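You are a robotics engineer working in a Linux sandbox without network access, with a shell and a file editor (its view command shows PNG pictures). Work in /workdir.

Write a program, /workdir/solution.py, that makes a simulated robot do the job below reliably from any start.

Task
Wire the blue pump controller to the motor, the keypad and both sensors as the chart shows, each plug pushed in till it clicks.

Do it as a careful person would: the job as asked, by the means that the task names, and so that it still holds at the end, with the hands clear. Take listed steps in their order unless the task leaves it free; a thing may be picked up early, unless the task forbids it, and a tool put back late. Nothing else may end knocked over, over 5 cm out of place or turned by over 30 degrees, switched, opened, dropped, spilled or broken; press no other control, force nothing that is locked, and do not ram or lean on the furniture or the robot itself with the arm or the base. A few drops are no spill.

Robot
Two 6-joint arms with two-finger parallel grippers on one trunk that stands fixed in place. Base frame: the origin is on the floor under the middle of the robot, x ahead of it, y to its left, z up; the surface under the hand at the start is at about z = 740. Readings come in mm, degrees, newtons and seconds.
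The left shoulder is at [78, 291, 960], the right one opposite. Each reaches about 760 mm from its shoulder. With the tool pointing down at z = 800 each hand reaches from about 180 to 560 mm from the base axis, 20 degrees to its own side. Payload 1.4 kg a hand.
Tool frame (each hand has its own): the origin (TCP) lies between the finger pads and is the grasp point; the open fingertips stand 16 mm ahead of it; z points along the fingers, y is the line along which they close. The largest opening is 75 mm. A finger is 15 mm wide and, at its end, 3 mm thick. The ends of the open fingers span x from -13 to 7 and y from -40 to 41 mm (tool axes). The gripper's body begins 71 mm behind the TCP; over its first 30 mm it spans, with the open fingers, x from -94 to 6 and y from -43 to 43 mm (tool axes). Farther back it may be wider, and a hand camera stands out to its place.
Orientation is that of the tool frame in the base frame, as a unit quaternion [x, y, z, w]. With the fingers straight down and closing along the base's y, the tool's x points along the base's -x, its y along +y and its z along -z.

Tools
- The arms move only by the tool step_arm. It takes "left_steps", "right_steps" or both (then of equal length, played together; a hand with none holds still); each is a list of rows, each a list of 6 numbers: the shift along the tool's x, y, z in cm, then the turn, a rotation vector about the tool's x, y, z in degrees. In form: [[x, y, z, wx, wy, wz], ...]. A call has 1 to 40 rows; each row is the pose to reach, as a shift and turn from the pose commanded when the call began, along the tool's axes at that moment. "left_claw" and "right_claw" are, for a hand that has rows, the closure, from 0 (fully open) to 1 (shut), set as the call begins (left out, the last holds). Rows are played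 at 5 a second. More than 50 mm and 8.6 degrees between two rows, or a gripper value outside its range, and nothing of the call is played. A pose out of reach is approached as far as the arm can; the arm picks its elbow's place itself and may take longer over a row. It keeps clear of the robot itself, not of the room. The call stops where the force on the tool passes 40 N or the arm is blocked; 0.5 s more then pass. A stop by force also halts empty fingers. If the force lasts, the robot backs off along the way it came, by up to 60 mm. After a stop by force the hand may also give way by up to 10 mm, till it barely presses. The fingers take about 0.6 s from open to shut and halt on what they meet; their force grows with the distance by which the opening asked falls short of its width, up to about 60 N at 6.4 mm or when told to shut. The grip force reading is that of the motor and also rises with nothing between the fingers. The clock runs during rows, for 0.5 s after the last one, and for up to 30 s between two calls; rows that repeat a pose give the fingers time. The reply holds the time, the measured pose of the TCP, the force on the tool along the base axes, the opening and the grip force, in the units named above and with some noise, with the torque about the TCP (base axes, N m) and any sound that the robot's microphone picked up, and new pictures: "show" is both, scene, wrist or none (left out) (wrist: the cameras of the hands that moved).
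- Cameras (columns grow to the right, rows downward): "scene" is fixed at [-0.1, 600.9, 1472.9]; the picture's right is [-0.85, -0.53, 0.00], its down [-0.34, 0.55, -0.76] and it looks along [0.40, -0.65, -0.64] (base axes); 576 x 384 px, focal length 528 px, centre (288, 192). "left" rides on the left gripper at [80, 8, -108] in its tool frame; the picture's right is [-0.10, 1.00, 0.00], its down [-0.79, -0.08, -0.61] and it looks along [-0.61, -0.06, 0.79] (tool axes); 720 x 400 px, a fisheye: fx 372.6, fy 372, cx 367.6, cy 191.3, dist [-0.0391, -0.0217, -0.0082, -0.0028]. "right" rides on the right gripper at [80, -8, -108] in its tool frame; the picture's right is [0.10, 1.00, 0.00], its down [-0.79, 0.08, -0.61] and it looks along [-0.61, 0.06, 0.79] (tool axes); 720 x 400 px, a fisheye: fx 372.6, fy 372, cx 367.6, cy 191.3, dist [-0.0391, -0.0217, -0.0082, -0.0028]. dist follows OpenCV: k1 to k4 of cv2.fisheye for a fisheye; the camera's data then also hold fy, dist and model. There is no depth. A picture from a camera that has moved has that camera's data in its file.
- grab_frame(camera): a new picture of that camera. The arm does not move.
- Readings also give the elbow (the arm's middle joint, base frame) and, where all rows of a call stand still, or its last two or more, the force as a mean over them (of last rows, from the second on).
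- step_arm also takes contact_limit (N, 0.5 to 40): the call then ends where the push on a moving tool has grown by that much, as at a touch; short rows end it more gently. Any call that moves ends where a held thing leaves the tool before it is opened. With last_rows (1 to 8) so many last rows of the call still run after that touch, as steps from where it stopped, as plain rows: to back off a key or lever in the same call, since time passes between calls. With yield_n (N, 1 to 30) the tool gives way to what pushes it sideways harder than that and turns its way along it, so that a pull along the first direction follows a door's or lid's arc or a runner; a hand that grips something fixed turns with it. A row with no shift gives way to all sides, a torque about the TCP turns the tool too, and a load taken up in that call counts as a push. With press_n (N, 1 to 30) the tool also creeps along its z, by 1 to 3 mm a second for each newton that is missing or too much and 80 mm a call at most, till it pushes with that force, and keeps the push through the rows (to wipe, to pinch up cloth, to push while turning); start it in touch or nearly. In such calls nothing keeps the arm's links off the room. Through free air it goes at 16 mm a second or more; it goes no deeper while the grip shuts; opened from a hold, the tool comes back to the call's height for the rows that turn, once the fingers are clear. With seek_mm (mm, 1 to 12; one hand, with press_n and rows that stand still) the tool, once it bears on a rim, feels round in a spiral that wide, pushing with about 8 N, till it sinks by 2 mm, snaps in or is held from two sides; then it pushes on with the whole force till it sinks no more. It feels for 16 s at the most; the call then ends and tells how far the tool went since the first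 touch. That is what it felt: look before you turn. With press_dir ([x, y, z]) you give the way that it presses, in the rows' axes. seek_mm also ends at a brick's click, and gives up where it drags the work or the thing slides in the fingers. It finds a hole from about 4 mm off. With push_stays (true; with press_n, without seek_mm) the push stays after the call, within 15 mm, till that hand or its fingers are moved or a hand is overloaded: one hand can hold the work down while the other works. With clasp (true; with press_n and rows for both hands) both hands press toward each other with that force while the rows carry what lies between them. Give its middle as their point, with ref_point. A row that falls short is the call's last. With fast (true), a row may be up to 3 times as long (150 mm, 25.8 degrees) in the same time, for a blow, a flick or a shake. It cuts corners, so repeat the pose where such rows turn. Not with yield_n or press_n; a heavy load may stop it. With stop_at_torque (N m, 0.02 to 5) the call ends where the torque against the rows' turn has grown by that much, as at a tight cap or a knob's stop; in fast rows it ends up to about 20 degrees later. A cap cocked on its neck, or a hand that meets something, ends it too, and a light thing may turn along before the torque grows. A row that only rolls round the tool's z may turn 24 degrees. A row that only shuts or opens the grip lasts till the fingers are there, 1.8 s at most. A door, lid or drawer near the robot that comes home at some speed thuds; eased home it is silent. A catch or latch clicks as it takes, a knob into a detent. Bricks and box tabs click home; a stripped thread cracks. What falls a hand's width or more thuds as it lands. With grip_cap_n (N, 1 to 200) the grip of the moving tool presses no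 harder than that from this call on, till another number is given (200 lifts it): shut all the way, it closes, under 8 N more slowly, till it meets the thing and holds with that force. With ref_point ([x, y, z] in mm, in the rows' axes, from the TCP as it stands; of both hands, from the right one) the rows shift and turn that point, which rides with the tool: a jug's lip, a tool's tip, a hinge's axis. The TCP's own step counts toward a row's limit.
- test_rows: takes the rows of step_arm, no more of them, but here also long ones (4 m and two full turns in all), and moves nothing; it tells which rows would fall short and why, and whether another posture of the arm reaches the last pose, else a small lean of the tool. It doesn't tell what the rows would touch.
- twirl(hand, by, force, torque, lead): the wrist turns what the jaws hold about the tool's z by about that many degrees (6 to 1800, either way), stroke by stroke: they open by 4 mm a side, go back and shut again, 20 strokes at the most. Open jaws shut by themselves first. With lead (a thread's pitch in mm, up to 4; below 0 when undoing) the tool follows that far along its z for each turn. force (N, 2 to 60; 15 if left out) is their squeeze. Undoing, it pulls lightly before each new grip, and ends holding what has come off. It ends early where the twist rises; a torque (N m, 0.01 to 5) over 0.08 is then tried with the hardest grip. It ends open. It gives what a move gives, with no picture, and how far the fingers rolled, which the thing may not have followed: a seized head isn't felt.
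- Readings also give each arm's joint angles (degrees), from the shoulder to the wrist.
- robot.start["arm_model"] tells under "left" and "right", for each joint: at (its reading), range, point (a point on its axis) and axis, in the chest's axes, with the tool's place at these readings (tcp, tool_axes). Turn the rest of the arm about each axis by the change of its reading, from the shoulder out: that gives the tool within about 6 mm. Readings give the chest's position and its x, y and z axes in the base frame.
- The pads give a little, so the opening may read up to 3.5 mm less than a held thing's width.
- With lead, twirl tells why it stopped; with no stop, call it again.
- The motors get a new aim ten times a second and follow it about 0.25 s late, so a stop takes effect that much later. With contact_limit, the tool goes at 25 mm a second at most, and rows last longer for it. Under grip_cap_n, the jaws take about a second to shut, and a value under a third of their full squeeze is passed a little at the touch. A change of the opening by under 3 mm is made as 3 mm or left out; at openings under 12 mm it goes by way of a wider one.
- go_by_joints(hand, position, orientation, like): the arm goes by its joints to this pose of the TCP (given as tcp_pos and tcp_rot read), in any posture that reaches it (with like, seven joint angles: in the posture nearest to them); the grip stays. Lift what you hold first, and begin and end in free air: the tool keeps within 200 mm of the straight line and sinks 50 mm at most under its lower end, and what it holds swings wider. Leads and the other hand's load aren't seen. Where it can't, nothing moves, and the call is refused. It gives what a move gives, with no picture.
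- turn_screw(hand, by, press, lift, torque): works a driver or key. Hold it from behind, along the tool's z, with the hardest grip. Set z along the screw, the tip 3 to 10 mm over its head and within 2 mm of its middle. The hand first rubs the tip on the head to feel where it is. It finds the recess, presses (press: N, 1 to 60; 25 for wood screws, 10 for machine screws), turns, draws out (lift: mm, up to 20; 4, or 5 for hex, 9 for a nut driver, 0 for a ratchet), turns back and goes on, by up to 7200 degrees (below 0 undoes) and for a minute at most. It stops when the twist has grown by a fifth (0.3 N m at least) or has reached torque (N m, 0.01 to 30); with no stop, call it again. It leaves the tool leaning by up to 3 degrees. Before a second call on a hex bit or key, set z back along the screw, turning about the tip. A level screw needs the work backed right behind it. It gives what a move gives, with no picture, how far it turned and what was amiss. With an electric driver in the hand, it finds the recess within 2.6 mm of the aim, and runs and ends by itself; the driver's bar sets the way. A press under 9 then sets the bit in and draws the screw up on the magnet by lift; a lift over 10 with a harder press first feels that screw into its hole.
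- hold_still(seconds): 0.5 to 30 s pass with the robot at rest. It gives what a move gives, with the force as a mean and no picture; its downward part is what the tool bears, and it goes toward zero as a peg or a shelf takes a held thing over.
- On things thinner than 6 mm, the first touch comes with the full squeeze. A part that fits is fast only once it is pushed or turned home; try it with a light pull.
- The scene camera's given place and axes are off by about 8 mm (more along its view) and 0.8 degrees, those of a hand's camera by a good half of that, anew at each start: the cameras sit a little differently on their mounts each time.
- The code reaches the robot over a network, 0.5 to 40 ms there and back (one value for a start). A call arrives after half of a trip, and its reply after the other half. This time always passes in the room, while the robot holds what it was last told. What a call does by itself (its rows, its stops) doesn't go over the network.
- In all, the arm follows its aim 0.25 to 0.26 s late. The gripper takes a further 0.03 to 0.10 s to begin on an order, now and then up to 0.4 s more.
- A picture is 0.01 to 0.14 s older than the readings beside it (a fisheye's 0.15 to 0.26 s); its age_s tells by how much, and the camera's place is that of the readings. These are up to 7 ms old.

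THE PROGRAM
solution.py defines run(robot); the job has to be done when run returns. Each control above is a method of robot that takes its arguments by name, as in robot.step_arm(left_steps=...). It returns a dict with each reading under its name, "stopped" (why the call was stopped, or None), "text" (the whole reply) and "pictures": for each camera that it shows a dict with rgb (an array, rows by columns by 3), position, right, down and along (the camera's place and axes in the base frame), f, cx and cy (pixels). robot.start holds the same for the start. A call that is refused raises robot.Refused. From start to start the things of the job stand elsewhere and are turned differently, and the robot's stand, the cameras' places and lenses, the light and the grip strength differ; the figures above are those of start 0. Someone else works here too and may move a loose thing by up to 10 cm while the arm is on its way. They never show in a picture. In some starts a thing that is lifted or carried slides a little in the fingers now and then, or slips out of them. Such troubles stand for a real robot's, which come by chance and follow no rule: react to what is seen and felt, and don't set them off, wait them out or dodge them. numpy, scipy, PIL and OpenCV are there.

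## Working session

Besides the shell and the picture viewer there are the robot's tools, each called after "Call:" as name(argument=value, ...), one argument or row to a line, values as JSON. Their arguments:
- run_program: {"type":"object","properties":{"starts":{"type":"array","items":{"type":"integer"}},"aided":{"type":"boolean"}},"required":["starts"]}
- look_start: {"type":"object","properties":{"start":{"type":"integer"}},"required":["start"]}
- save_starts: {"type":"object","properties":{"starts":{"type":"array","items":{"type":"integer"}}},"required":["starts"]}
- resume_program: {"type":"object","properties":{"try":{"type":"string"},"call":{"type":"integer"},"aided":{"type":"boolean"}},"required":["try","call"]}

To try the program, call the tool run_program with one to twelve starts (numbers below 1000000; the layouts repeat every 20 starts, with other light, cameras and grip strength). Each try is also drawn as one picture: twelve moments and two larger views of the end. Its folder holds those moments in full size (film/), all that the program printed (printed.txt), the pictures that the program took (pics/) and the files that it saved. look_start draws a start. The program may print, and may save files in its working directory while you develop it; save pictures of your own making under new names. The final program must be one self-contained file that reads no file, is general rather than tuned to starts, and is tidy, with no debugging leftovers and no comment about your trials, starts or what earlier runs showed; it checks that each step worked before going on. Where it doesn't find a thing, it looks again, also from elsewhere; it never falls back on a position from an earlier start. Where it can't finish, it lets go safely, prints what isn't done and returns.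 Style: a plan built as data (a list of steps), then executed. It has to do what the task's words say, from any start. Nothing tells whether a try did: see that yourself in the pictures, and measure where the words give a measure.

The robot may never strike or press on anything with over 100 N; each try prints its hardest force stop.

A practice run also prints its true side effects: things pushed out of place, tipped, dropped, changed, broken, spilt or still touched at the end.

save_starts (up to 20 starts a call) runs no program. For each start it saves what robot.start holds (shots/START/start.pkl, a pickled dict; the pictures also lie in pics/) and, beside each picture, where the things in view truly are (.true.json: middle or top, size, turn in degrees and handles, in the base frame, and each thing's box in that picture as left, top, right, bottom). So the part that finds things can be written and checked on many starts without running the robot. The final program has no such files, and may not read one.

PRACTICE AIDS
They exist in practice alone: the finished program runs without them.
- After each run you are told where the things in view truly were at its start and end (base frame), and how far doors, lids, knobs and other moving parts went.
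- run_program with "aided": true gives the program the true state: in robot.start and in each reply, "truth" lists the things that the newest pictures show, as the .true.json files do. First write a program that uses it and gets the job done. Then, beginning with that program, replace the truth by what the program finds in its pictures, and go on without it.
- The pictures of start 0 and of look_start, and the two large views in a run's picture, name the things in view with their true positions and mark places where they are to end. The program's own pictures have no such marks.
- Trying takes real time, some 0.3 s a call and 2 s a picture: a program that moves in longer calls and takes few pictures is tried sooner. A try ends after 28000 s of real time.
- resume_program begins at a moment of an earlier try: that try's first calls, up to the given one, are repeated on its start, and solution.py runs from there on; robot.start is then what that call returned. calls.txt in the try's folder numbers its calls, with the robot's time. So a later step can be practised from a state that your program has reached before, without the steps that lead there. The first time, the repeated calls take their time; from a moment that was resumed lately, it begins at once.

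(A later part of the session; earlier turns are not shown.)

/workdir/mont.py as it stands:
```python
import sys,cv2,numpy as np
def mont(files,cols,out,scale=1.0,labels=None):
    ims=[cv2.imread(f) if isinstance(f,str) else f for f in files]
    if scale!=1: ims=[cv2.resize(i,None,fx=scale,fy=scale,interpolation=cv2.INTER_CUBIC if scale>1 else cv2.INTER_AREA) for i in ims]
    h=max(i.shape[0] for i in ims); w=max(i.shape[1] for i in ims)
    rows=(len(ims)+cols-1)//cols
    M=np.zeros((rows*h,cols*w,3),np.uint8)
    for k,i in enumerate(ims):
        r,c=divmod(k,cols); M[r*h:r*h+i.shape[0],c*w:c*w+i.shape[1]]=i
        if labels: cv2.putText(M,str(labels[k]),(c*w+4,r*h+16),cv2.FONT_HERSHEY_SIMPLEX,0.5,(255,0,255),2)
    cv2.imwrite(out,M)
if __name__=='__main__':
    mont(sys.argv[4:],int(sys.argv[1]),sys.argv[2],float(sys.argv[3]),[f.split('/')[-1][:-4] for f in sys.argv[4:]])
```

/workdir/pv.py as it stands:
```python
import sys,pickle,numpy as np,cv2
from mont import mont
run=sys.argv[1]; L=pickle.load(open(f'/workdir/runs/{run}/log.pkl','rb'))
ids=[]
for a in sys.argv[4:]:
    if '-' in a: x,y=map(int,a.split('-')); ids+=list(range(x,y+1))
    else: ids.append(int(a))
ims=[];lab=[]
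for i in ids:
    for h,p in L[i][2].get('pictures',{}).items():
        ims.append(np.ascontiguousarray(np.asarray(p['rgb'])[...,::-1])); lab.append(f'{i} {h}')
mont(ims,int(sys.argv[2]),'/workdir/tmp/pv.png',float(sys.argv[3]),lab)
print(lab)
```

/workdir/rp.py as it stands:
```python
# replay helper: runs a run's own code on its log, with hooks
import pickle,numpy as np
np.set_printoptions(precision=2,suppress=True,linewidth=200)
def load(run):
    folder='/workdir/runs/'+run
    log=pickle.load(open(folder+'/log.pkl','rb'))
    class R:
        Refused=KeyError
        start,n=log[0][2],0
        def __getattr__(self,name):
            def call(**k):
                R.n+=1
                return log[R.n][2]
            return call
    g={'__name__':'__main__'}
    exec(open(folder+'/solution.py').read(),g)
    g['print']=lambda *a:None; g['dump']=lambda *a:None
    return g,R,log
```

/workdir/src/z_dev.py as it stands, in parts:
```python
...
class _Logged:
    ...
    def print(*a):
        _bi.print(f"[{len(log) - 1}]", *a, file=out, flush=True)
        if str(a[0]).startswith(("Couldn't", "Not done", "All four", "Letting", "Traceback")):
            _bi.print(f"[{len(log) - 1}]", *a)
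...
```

View /workdir/tmp/pv.png

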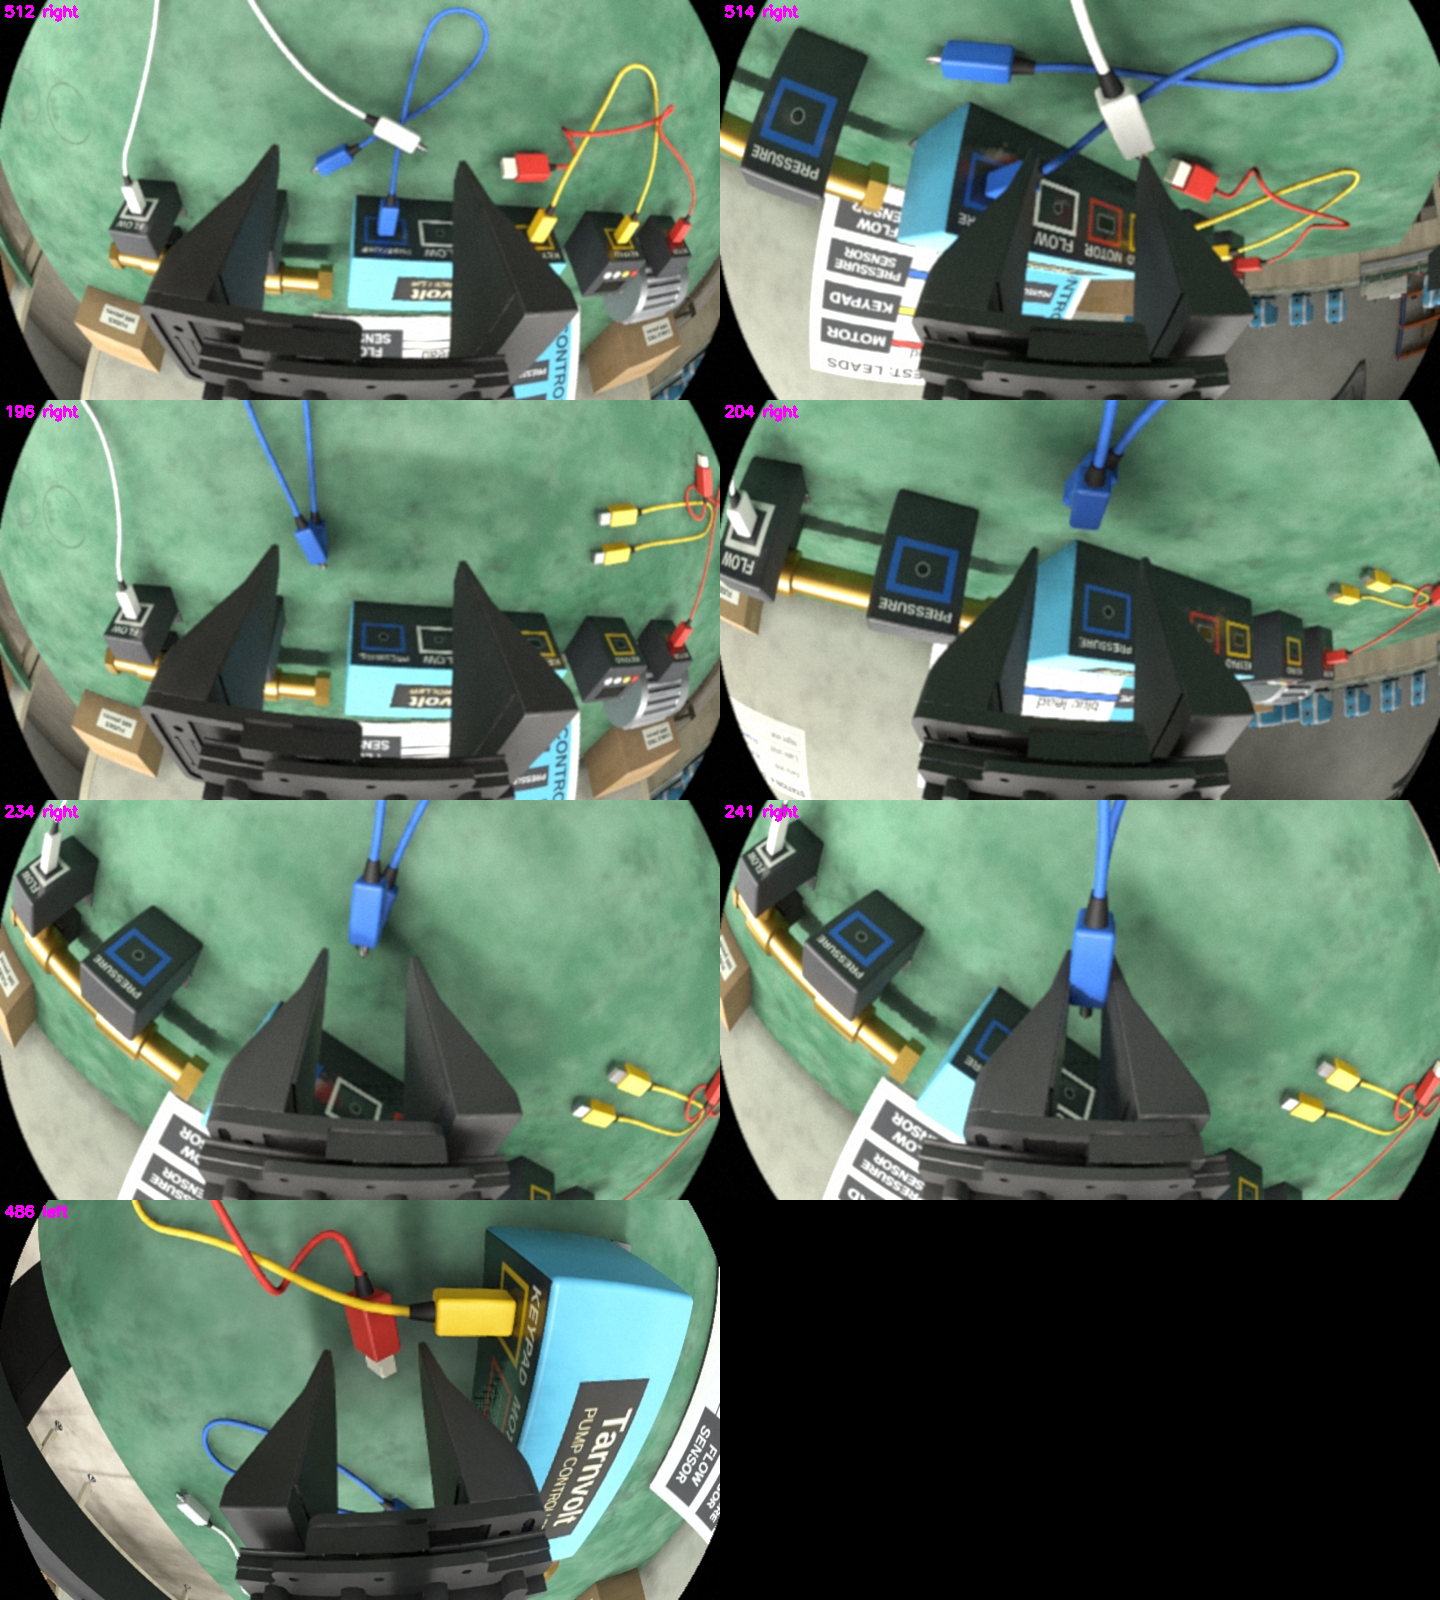

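```bash
cd /workdir; sed -n 17,125p runs/037_start66/out.txt | grep -v "look\|feed\|room \|lined" | cut -c1-260
```

```text
[14] STEP find all five devices
[14] STEP plug the white lead into the flow sensor
[16] seen [('white', array([ 298., -116.]), 85, 2, 2.4), ('blue', array([ 396., -129.]), 123, 0, 2.31), ('blue', array([ 430., -104.]), 123, 0, 2.27), ('red', array([321., 216.]), -110, -8, 2.13), ('red', array([280., 237.]), -112, -6, 2.12), ('white', array([
[17] hover 0.97 0.82 [ 2.1  -1.62  1.   -2.25 -2.81  1.18] [ 299.64 -114.11  747.16] 86 0
[17] pick white [ 299.64 -114.11  747.  ] 86 right 34.0 35 8.0 0.0 0
[18] hover 0.88 0.79 [ 0.9   0.3  -0.08  0.02  0.37  0.46] [ 299.41 -113.19  746.92] 86 0
[19] miss [ 0.56  1.97 -0.59 -0.49  0.27  0.21] [-0.1 -1.3  2.5]
[21] grip 0.82 [ 0.55  0.06  0.7  -0.03  0.85 -0.05] 0.8 [ 0.22  0.03  0.91 -0.02  1.67 -0.01] 13.1 [-7.83 -0.08 10.38]
[22] grip 0.79 [ 0.37 -0.07  0.75 -0.08  0.87 -0.04] 0.75 [-0.23 -0.1   1.07 -0.06  1.8  -0.  ] 13.1 [-7.64  0.05 10.32]
[23] grip 0.74 [-0.29 -0.05  0.56 -0.07 -0.42 -0.01] 0.78 [-1.32 -0.09  0.83 -0.08 -0.8   0.03] 13.1 [-6.76  0.04 10.68]
[24] grip 0.81 [-0.21 -0.06  0.6  -0.08 -0.29 -0.02] 0.81 [-0.98 -0.09  0.9  -0.06 -0.12  0.01] 13.1 [-6.86  0.04 10.62]
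[28] FAULT halfway ('white', 'flow sensor')
[29] stroke 14 (0, 0) [ 3.41 -0.15  0.2 ] [ 0.11  0.05 -0.31] None 13.1 ([466.0, -260.0, 785.0], -90.0, 90)
[32] check flow sensor white 0.51 17.02
[33] check flow sensor white 0.18 3.61
[34] check flow sensor white 0.22 3.41
[34] Couldn't plug the white lead into the flow sensor: the white plug hasn't stayed in the flow sensor
[36] seen [('blue', array([ 394., -129.]), 122, 1, 2.3), ('blue', array([ 429., -105.]), 123, 0, 2.29), ('white', array([ 454., -263.]), 9, 0, 2.26), ('red', array([321., 217.]), -117, 1, 2.18), ('red', array([281., 237.]), -112, -6, 2.09), ('white', array([ 2
[37] hover 0.91 0.82 [ 0.61  0.48  0.19 -0.07  1.03 -1.21] [ 454.74 -262.11  747.28] 8 0
[38] hover 0.89 0.81 [-0.54 -0.02  0.46 -0.4   0.77 -0.17] [ 454.2  -262.2   747.46] 7 0
[38] pick white [ 454.2 -262.2  747. ] 7 right 34.0 35 8.0 0.0 0
[39] hover 0.89 0.78 [-2.79 -0.02  0.62 -0.69 -3.63  0.12] [ 451.44 -262.58  747.62] 8 -1
[40] miss [-0.99  0.26 -1.27 -0.04 -0.17 -0.18] [-1.7  0.2  1.7]
[42] grip 0.66 [ 1.34 -0.08  0.92 -0.04  0.34  0.17] 0.77 [ 2.64 -0.03  0.51 -0.05  0.24  0.12] 12.9 [-9.34  0.1  11.69]
[42] set down [ 394.74 -238.11  748.3 ] 8 0
[48] seen [('white', array([ 397., -240.]), 20, 1, 2.34), ('blue', array([ 394., -129.]), 123, 0, 2.31), ('blue', array([ 430., -106.]), 124, 0, 2.26), ('red', array([321., 217.]), -118, 1, 2.18), ('white', array([ 255., -115.]), 85, -12, 2.09), ('red', array(
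[49] hover 0.94 0.83 [-0.22  2.55  1.68 -1.81 10.56 -9.62] [ 395.62 -237.78  747.11] 11 0
[49] pick white [ 395.62 -237.78  747.  ] 11 right 34.0 35 8.0 0.0 0
[50] hover 0.9 0.79 [-0.97  0.17  0.07 -0.21  1.29  0.14] [ 394.63 -237.79  747.07] 11 0
[51] miss [ 1.25  0.2  -0.26  0.13  0.04 -0.19] [-0.5 -0.4  2.7]
[53] grip 0.78 [ 0.8  -0.01  0.16 -0.03  1.11  0.06] 0.81 [ 1.19  0.01  0.13 -0.04  1.89  0.05] 13.1 [-10.06   0.01  10.05]
[54] grip 0.84 [ 0.64 -0.03  0.25 -0.05  1.16  0.03] 0.85 [ 0.86 -0.03  0.27 -0.05  1.95  0.04] 13.1 [-9.91  0.03  9.96]
[55] grip 0.86 [ 0.26 -0.03  0.13 -0.05  0.44  0.06] 0.86 [ 0.31 -0.03  0.15 -0.05  0.77  0.06] 13.1 [-9.41  0.03 10.2 ]
[56] grip 0.82 [ 0.24 -0.02  0.13 -0.06  0.34  0.06] 0.84 [ 0.31 -0.02  0.12 -0.06  0.54  0.06] 13.1 [-9.36  0.02 10.22]
[61] stroke 14 (0, 0, 0) [ 3.09 -0.22  0.35] [ 0.25  0.08 -0.35] None 13.1 ([466.0, -260.0, 785.0], -90.0, 90)
[62] stroke 18 (0, 0, 0) [ 6.4  -0.15  0.49] [ 0.15 -0.61 -0.23] None 13.1 ([469.0, -260.0, 785.0], -90.0, 91)
[63] stroke 18 (0, 0, 0, 0, 0) [7.79 0.24 0.32] [ 0.12 -0.2  -0.11] None 13.1 ([471.0, -260.0, 785.0], -90.0, 90)
[64] stroke 22 (0, 0, 0, 0, 0) [10.67  0.26  0.52] [ 0.13 -0.58 -0.25] snap 13.1 ([474.0, -260.0, 785.0], -90.0, 91)
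[65] stroke 22 (0, 0) [10.86 -0.85  0.52] [-0.27 -0.41 -0.37] None 13.1 ([474.0, -260.0, 785.0], -90.0, 90)
[68] check flow sensor white 1.73 -0.19
[68] STEP put the other white plug aside
[70] seen [('blue', array([ 394., -129.]), 123, 0, 2.29), ('blue', array([ 429., -106.]), 123, 0, 2.27), ('red', array([321., 217.]), -117, 0, 2.18), ('white', array([ 253., -114.]), 87, -2, 2.16), ('red', array([282., 238.]), -112, -5, 2.1)]
[70] STEP plug the red lead into the motor
[73] seen [('yellow', array([355.,  48.]), -120, -1, 2.49), ('yellow', array([394.,  28.]), -120, 0, 2.48), ('red', array([279., 228.]), -117, 2, 2.1), ('blue', array([ 393., -131.]), 122, 2, 2.06), ('blue', array([ 431., -108.]), 122, 1, 2.05), ('red', array(
[75] hover 0.93 0.86 [  4.4   -2.25   4.87  -0.84 -13.33  -0.93] [317.65 207.23 748.36] -116 0
[75] pick red [317.65 207.23 748.  ] -116 left 42.0 35 8.0 0.0 0
[76] hover 0.93 0.9 [ 0.48  0.03 -0.   -0.49 -0.02 -0.4 ] [317.46 206.79 748.  ] -117 0
[77] miss [-1.02  0.76  0.89  0.22  0.04  0.13] [0.4 1.1 3. ]
[79] grip 0.87 [-0.09  0.13  0.08  0.12  0.09 -0.13] 0.88 [-0.2   0.14  0.13  0.12  0.17 -0.14] 21.2 [-5.94 -0.13  9.54]
[80] grip 0.78 [-0.54  0.34  0.28  0.17 -0.22 -0.07] 0.77 [-0.9   0.37  0.42  0.17 -0.09 -0.11] 21.2 [-5.44 -0.32  9.37]
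[80] FAULT slid ('red', 'motor')
[80] Couldn't plug the red lead into the motor: test slide
[80] set down [408.45 303.93 749.3 ] -1 0
[87] seen [('red', array([411., 298.]), -37, 1, 2.5), ('yellow', array([355.,  48.]), -120, -1, 2.5), ('yellow', array([394.,  28.]), -120, 0, 2.49), ('red', array([277., 234.]), -96, -1, 2.13), ('blue', array([ 393., -131.]), 122, 1, 2.08), ('blue', array([ 4
[88] hover 0.92 0.86 [ 0.38 -0.62  0.54 -1.06  4.25  1.92] [411.38 297.   748.16] -35 -1
```

```bash
cd /workdir; python3 - <<'E'
import pickle,numpy as np
L=pickle.load(open('runs/037_start66/log.pkl','rb'))
last=None
for i,(n,k,r) in enumerate(L):
    w=[t for t in r.get('truth',[]) if t['name']=='white plug' and t['centre'][0]<460]
    for t in w:
        c=np.array(t['centre'])
        if last is None or np.linalg.norm(c-last)>6:
            print(i,t['centre'],t['yaw'],t['tilt']); last=c
E
grep -n "STEP\|FAULT\|Couldn" runs/037_start66/out.txt | cut -c1-160 | head -50
```

```text
0 [259.0, -111.0, 747.0] -2.0 90
0 [303.0, -113.0, 747.0] -3.0 90
1 [259.0, -111.0, 747.0] -2.0 90
1 [303.0, -113.0, 747.0] -3.0 90
2 [259.0, -111.0, 747.0] -2.0 90
2 [303.0, -113.0, 747.0] -3.0 90
3 [259.0, -111.0, 747.0] -2.0 90
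3 [303.0, -113.0, 747.0] -3.0 90
4 [259.0, -111.0, 747.0] -2.0 90
4 [303.0, -113.0, 747.0] -3.0 90
5 [259.0, -111.0, 747.0] -2.0 90
5 [303.0, -113.0, 747.0] -3.0 90
6 [259.0, -111.0, 747.0] -2.0 90
6 [303.0, -113.0, 747.0] -3.0 90
7 [259.0, -111.0, 747.0] -2.0 90
7 [303.0, -113.0, 747.0] -3.0 90
8 [259.0, -111.0, 747.0] -2.0 90
8 [303.0, -113.0, 747.0] -3.0 90
9 [259.0, -111.0, 747.0] -2.0 90
9 [303.0, -113.0, 747.0] -3.0 90
10 [259.0, -111.0, 747.0] -2.0 90
10 [303.0, -113.0, 747.0] -3.0 90
11 [259.0, -111.0, 747.0] -2.0 90
11 [303.0, -113.0, 747.0] -3.0 90
12 [259.0, -111.0, 747.0] -2.0 90
12 [303.0, -113.0, 747.0] -3.0 90
13 [259.0, -111.0, 747.0] -2.0 90
13 [303.0, -113.0, 747.0] -3.0 90
14 [259.0, -111.0, 747.0] -2.0 90
14 [303.0, -113.0, 747.0] -3.0 90
15 [259.0, -111.0, 747.0] -2.0 90
15 [303.0, -113.0, 747.0] -3.0 90
16 [259.0, -111.0, 747.0] -2.0 90
16 [303.0, -113.0, 747.0] -3.0 90
17 [259.0, -111.0, 747.0] -2.0 90
17 [303.0, -113.0, 747.0] -3.0 90
18 [259.0, -111.0, 747.0] -2.0 90
18 [303.0, -113.0, 747.0] -3.0 90
19 [259.0, -111.0, 747.0] -2.0 90
19 [303.0, -113.0, 747.0] -3.0 90
20 [259.0, -111.0, 747.0] -2.0 90
20 [303.0, -113.0, 747.0] -2.0 90
21 [259.0, -111.0, 747.0] -2.0 90
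21 [303.0, -113.0, 810.0] -3.0 90
22 [259.0, -111.0, 747.0] -3.0 90
22 [403.0, -208.0, 810.0] -89.0 91
23 [259.0, -111.0, 747.0] -3.0 90
23 [431.0, -260.0, 795.0] -89.0 90
24 [259.0, -111.0, 747.0] -3.0 90
24 [449.0, -261.0, 782.0] -90.0 89
25 [259.0, -111.0, 747.0] -3.0 90
25 [457.0, -261.0, 785.0] -90.0 90
26 [259.0, -111.0, 747.0] -3.0 90
26 [459.0, -259.0, 784.0] -89.0 90
27 [259.0, -111.0, 747.0] -3.0 90
43 [400.0, -234.0, 755.0] -81.0 90
44 [259.0, -111.0, 747.0] -3.0 90
44 [403.0, -234.0, 747.0] -80.0 90
45 [259.0, -111.0, 747.0] -3.0 90
45 [403.0, -234.0, 747.0] -78.0 90
46 [259.0, -111.0, 747.0] -3.0 90
46 [403.0, -234.0, 747.0] -78.0 90
47 [259.0, -111.0, 747.0] -3.0 90
47 [403.0, -234.0, 747.0] -78.0 90
48 [259.0, -111.0, 747.0] -3.0 90
48 [403.0, -234.0, 747.0] -78.0 90
49 [259.0, -111.0, 747.0] -3.0 90
49 [403.0, -234.0, 747.0] -78.0 90
50 [259.0, -111.0, 747.0] -3.0 90
50 [403.0, -234.0, 747.0] -78.0 90
51 [259.0, -111.0, 747.0] -3.0 90
51 [403.0, -234.0, 747.0] -78.0 90
52 [259.0, -111.0, 747.0] -3.0 90
52 [403.0, -234.0, 747.0] -78.0 90
53 [259.0, -111.0, 747.0] -3.0 90
53 [403.0, -234.0, 811.0] -78.0 90
54 [259.0, -111.0, 747.0] -3.0 90
54 [401.0, -211.0, 809.0] -90.0 91
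55 [259.0, -111.0, 747.0] -4.0 90
55 [431.0, -260.0, 795.0] -90.0 91
56 [259.0, -111.0, 747.0] -4.0 90
56 [451.0, -262.0, 784.0] -90.0 90
57 [259.0, -111.0, 747.0] -4.0 90
57 [459.0, -260.0, 785.0] -90.0 90
58 [259.0, -111.0, 747.0] -4.0 90
173 [222.0, -113.0, 747.0] 12.0 90
186 [179.0, -218.0, 552.0] 7.0 2
187 [192.0, -318.0, 570.0] 7.0 34
188 [186.0, -148.0, 572.0] 6.0 23
189 [174.0, -203.0, 554.0] 8.0 5
190 [189.0, -178.0, 559.0] 6.0 13
191 [183.0, -192.0, 556.0] 7.0 8
192 [181.0, -225.0, 551.0] 7.0 3
1:[0] STEP find the devices with the left hand
9:[7] STEP find the devices with the right hand
17:[14] STEP find all five devices
18:[14] STEP plug the white lead into the flow sensor
45:[28] FAULT halfway ('white', 'flow sensor')
53:[34] Couldn't plug the white lead into the flow sensor: the white plug hasn't stayed in the flow sensor
100:[68] STEP put the other white plug aside
104:[70] STEP plug the red lead into the motor
118:[80] FAULT slid ('red', 'motor')
119:[80] Couldn't plug the red lead into the motor: test slide
134:[93] FAULT drop far ('red', 'motor')
138:[96] Couldn't plug the red lead into the motor: the red plug isn't seen between the fingers
182:[132] STEP put the other red plug aside
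186:[134] STEP plug the blue lead into the pressure sensor
211:[159] FAULT slid ('blue', 'pressure sensor')
212:[159] Couldn't plug the blue lead into the pressure sensor: test slide
227:[172] FAULT slid ('blue', 'pressure sensor')
228:[172] Couldn't plug the blue lead into the pressure sensor: test slide
273:[211] STEP plug the blue lead into the controller
295:[221] FAULT drop near ('blue', 'controller')
300:[227] Couldn't plug the blue lead into the controller: the blue plug hasn't got to its socket
340:[254] STEP plug the yellow lead into the keypad
362:[266] FAULT drop near ('yellow', 'keypad')
367:[272] Couldn't plug the yellow lead into the keypad: the yellow plug hasn't got to its socket
382:[282] Couldn't plug the yellow lead into the keypad: no hand has room at the yellow plug
391:[288] Couldn't plug the yellow lead into the keypad: no hand has room at the yellow plug
400:[294] Couldn't plug the yellow lead into the keypad: no hand has room at the yellow plug
409:[300] Couldn't plug the yellow lead into the keypad: no hand has room at the yellow plug
410:[300] STEP plug the yellow lead into the controller
457:[332] FAULT halfway ('yellow', 'controller')
465:[344] STEP plug the red lead into the controller
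493:[359] FAULT halfway ('red', 'controller')
501:[371] STEP plug the white lead into the controller
514:[379] Couldn't plug the white lead into the controller: no loose white plug was found
527:[386] Couldn't plug the white lead into the controller: no loose white plug was found
540:[393] Couldn't plug the white lead into the controller: no loose white plug was found
553:[400] Couldn't plug the white lead into the controller: no loose white plug was found
566:[407] Couldn't plug the white lead into the controller: no loose white plug was found
567:[407] STEP see that the white plug is home in the flow sensor
570:[408] STEP see that the white plug is home in the controller
583:[415] Couldn't see that the white plug is home in the controller: no loose white plug was found
596:[422] Couldn't see that the white plug is home in the controller: no loose white plug was found
609:[429] Couldn't see that the white plug is home in the controller: no loose white plug was found
622:[436] Couldn't see that the white plug is home in the controller: no loose white plug was found
635:[443] Couldn't see that the white plug is home in the controller: no loose white plug was found
636:[443] STEP see that the blue plug is home in the pressure sensor
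639:[444] STEP see that the blue plug is home in the controller
642:[445] STEP see that the yellow plug is home in the keypad
670:[467] FAULT slid ('yellow', 'keypad')
671:[467] Couldn't see that the yellow plug is home in the keypad: test slide
```

```bash
cd /workdir; sed -n 186,240p runs/037_start66/out.txt | grep -v "look\|feed\|room \|lined" | cut -c1-230; python3 pv.py 037_start66 3 0.7 135-186
```

```text
[134] STEP plug the blue lead into the pressure sensor
[137] seen [('blue', array([ 393., -129.]), 123, 0, 2.31), ('blue', array([ 429., -105.]), 123, 0, 2.24), ('white', array([ 254., -115.]), 85, -11, 2.07), ('red', array([277., 238.]), -80, -1, 1.74)]
[139] hover 0.91 0.91 [-0.86 -2.52  0.46 -0.93  1.19 -0.93] [ 431.31 -104.56  747.5 ] 122 -1
[139] pick blue [ 431.31 -104.56  747.  ] 122 right 34 0 0 0 0
[140] hover 0.91 0.89 [ 0.64 -0.02  0.77  0.29 -0.53  0.12] [ 430.98 -104.    747.77] 122 0
[142] miss [-1.06 -0.02  0.51 -0.06 -0.04  0.09] [-0.1  0.1  0.2]
[144] grip 0.78 [ 0.97  0.07  0.19  0.07 -0.13  0.07] 0.79 [ 1.28  0.09 -0.26  0.05 -1.12  0.04] 12.9 [ 0.1  -0.05 12.72]
[144] set down [356.72  -9.2  748.3 ] 123 0
[151] seen [('blue', array([326., -46.]), 136, 1, 2.5), ('blue', array([354., -12.]), 128, 1, 2.5), ('white', array([ 253., -114.]), 85, -11, 2.07), ('yellow', array([357.,  53.]), -118, 1, 2.04), ('yellow', array([396.,  33.]), -
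[153] hover 0.91 0.82 [ 3.55 -2.71  0.53 -0.6  -0.89  0.1 ] [354.46  -7.72 748.23] 128 1
[153] pick blue [354.46  -7.72 747.  ] 128 right 38.60766922526503 35 8.0 0.0 -12
[154] hover 0.9 0.79 [ 1.04 -0.28  1.9   0.92 -1.49  0.06] [354.05  -6.72 748.9 ] 128 1
[156] miss [-0.77  0.02 -2.18  0.12  0.14 -0.32] [-0.3 -0.5  2.9]
[158] grip 0.89 [ 0.17 -0.    2.04 -0.05 -1.39  0.02] 0.9 [-0.75 -0.03  2.34 -0.04 -2.13  0.06] 13.1 [-8.31 -0.   11.37]
[159] grip 0.67 [-0.31 -0.11  2.31 -0.18 -1.41  0.01] 0.72 [-2.24 -0.19  3.07 -0.14 -1.36  0.11] 13.1 [-7.83  0.08 11.09]
[159] FAULT slid ('blue', 'pressure sensor')
[159] Couldn't plug the blue lead into the pressure sensor: test slide
[159] set down [409.14 -22.14 748.3 ] -1 0
[166] seen [('blue', array([328.,  33.]), 77, -4, 2.34), ('blue', array([419., -16.]), 41, 0, 2.33), ('yellow', array([357.,  53.]), -118, 2, 2.05), ('white', array([ 254., -115.]), 85, -11, 2.03), ('yellow', array([396.,  33.]), 
[167] hover 0.91 0.82 [ 0.57  0.39  0.44  0.17 -0.73  0.41] [419.05 -15.52 747.31] 42 0
[167] pick blue [419.05 -15.52 747.  ] 42 right 34.0 35 8.0 0.0 0
[168] hover 0.9 0.85 [ 0.3   0.14  0.26 -0.24  0.52 -0.15] [419.17 -15.22 747.26] 41 0
[169] miss [ 0.47 -0.27 -0.8   0.07  0.35  0.16] [-2.1 -2.6  4.4]
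[171] grip 0.86 [ 0.51 -0.01  0.79 -0.01 -0.17  0.02] 0.86 [ 0.74 -0.    0.73 -0.01 -0.31  0.02] 13.1 [-8.57  0.02 10.79]
[172] grip 0.81 [ 0.42 -0.05  1.08 -0.03 -0.27  0.  ] 0.84 [ 0.22 -0.06  1.19 -0.03 -0.29  0.02] 13.1 [-8.46  0.04 10.51]
[172] FAULT slid ('blue', 'pressure sensor')
[172] Couldn't plug the blue lead into the pressure sensor: test slide
[172] set down [400.24 -91.4  748.3 ] -1 0
[179] seen [('blue', array([332., -12.]), 69, -3, 2.49), ('white', array([ 215., -116.]), 100, 0, 2.31), ('blue', array([405., -93.]), 21, 1, 2.3), ('red', array([277., 246.]), -91, 1, 1.74)]
[180] hover 0.91 0.9 [ 1.51  0.01 -0.11 -0.68 -2.01  1.07] [406.2  -92.86 747.3 ] 22 0
[180] pick blue [406.2  -92.86 747.  ] 22 right 34 0 8 0 0
[181] hover 0.91 0.9 [ 0.17  0.28  0.03  0.42 -0.03  0.48] [406.25 -92.54 747.03] 23 0
[183] miss [ 0.    0.71 -0.   -0.02 -0.32 -0.27] [-0.2  0.1  0.1]
[185] grip 0.69 [ 1.03  0.13 -0.58  0.24 -0.35  0.14] 0.8 [ 2.71  0.23 -3.    0.14 -5.33  0.02] 12.9 [-9.14 -0.04 15.03]
[185] set down [ 365.01 -143.83  748.3 ] -1 0
['136 right', '137 right', '139 right', '140 right', '144 right', '150 right', '151 right', '153 right', '154 right', '158 right', '159 right', '165 right', '166 right', '167 right', '168 right', '171 right', '172 right', '178 right', '179 right', '180 right', '181 right', '185 right']
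```

View /workdir/tmp/pv.png

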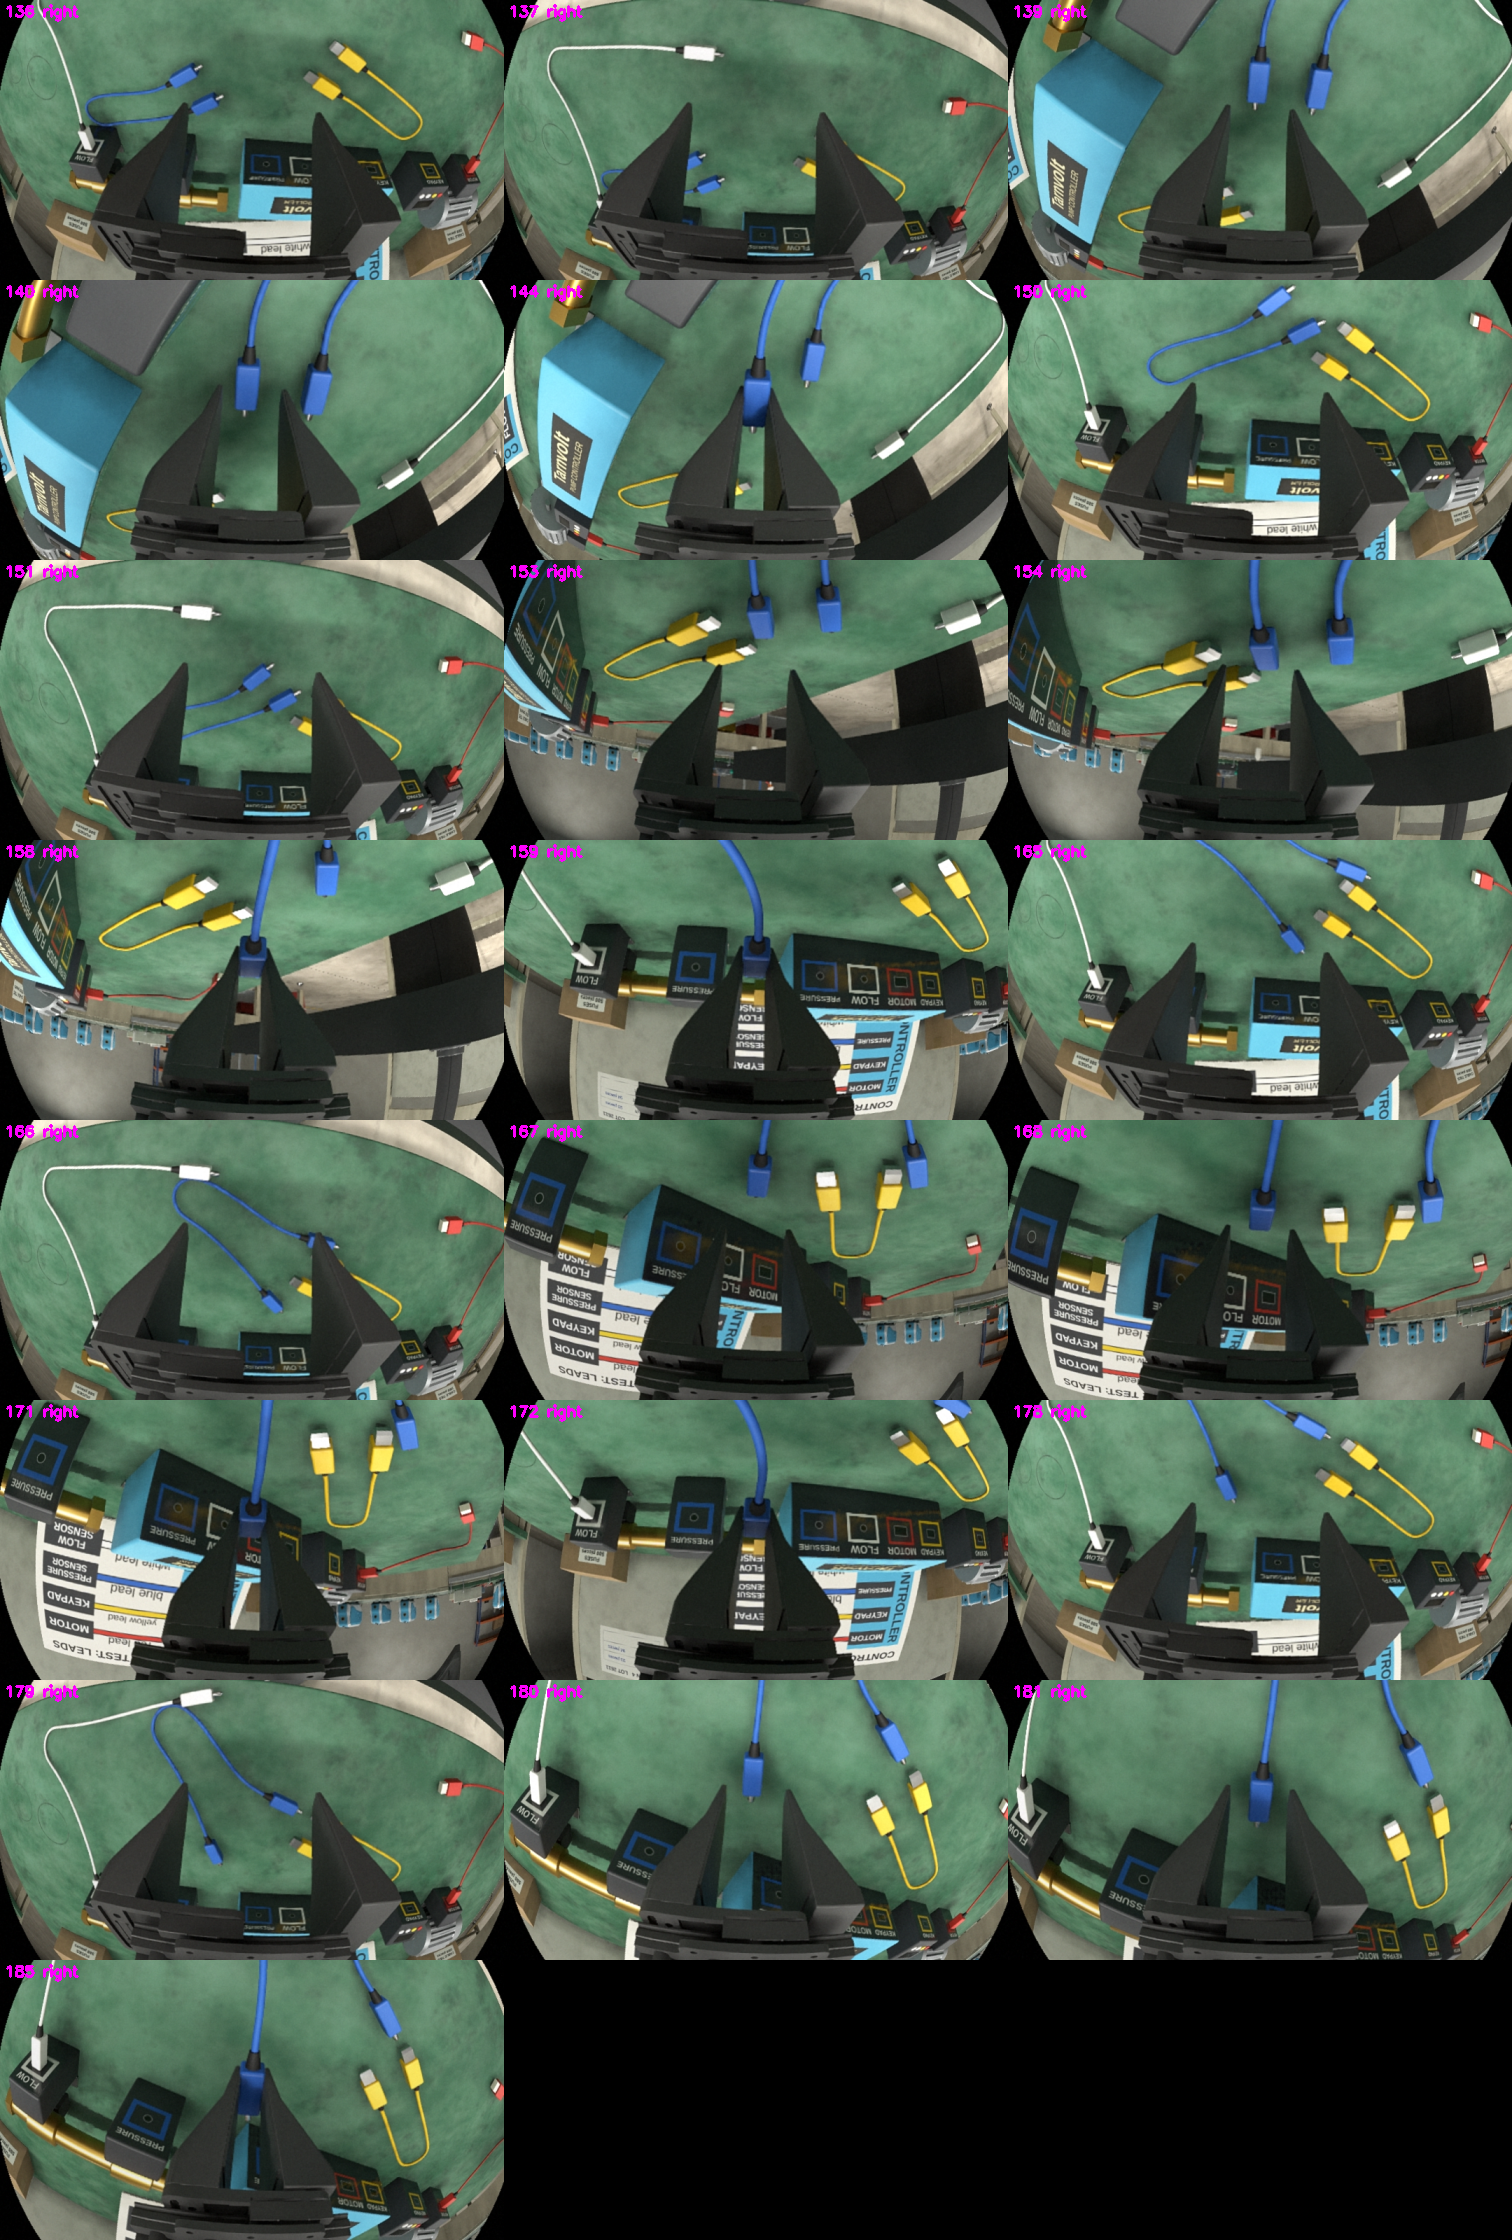

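```bash
cd /workdir; cat runs/03[346]_*/out.txt | grep hover | awk '{print $3, $4}' | python3 -c "
import sys,numpy as np
a=np.loadtxt(sys.stdin); print(len(a)); print(np.percentile(a,[0,1,5,25,50],axis=0)); print(a[a[:,0]<0.75])"; grep -n "isn't where" -B1 runs/037_*/out.txt | grep hover | cut -c1-170; cat t43.py | head -40
```

```text
527
[[0.48   0.37  ]
 [0.7426 0.6126]
 [0.86   0.73  ]
 [0.9    0.82  ]
 [0.91   0.84  ]]
[[0.74 0.61]
 [0.66 0.68]
 [0.48 1.  ]
 [0.72 0.82]
 [0.74 0.84]
 [0.74 0.7 ]]
runs/037_start60/out.txt-513-[390] hover 0.51 0.38 [ 2.   -2.57 -0.05  1.91  1.22 -0.05] [254.57 -84.82 747.16] 106 0
runs/037_start60/out.txt-519-[396] hover 0.48 0.39 [ 0.82 -2.71  0.32  3.02  0.68 -0.27] [254.68 -84.9  747.18] 106 0
runs/037_start67/out.txt-255-[205] hover 0.54 0.43 [-0.32  0.01  0.55 -0.12  1.09 -0.12] [ 420.9  -179.55  747.55] 7 0
runs/037_start67/out.txt-643-[514] hover 0.32 0.36 [13.13  4.53  3.9   8.79  4.7  -4.55] [ 415.52 -106.55  748.93] 61 1
runs/037_start67/out.txt-649-[518] hover 0.36 0.35 [12.8   6.02  4.54  9.06  4.6  -1.45] [ 414.03 -106.25  749.36] 65 1
runs/037_start67/out.txt-655-[522] hover 0.35 0.33 [12.34  4.28  4.09 10.21  5.06 -6.35] [ 415.72 -107.47  748.93] 60 1
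runs/037_start67/out.txt-661-[526] hover 0.29 0.41 [16.96  6.77  3.69  8.94  3.15  6.8 ] [ 414.99 -102.04  748.62] 73 0
runs/037_start67/out.txt-671-[531] hover 0.35 0.42 [12.26  3.52  3.48  8.42  5.3  -6.49] [ 415.44 -107.65  749.04] 60 1
runs/037_start67/out.txt-677-[535] hover 0.39 0.33 [  3.41   8.46   7.64 -15.78   5.27  -5.42] [ 410.71 -113.63  749.71] 57 -27
runs/037_start67/out.txt-683-[539] hover 0.37 0.34 [14.01  5.72  3.75  9.08  5.34 -3.7 ] [ 414.24 -106.15  748.85] 63 1
runs/037_start67/out.txt-689-[543] hover 0.3 0.23 [-12.03   2.81   1.42   4.91   4.69   1.96] [ 406.23 -131.05  745.97] 68 0
runs/037_start67/out.txt-695-[547] hover 0.41 0.33 [13.31  5.98  4.51 10.11  5.07 -1.99] [ 413.72 -106.34  749.2 ] 64 1
import sys,time,pickle
from rp import load
import numpy as np
run=sys.argv[1]; at=set(map(int,sys.argv[2:]))
g,R,log=load(run)
N={}
exec(open('/workdir/solution.py').read(),N); N['print']=lambda *a:None
old=g['Job'].search
class Stop(BaseException): pass
def search(self,colour):
    out=old(self,colour)
    if R.n in at:
        at.discard(R.n)
        job=N['Job'].__new__(N['Job']); vars(job).update(vars(self))
        for p in out:
            t=time.time(); print(R.n,p.colour,p.place,round(N['heading'](p.pose)),job.has_grasp(p),time.time()-t)
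            for m in (3,0,-np.inf):
                ob=job.obstacles(p,m)
                print('  ',m,[(x.arm.side,x.opening,x.back,x.roll,x.skew) for x in job.upright_grasps(p,ob)],[(round(x.opening),x.lean,x.roll,x.skew) for x in N['islice'](job.leaning_grasps(colour,p.pose,ob),2)])
            t=time.time()
            keep=job.loose; job.loose=[q for q in keep if q is not p]
            try: x=job.moving_grasp(p,p.pose,None); print('   ->',(x.arm.side,x.opening,x.lean,x.back,x.roll,x.skew),time.time()-t)
            except Exception as e: print('   ',e,time.time()-t)
            job.loose=keep
        if not at: raise Stop
    return out
g['Job'].search=search
try: g['_run'](R())
except Stop: pass
```

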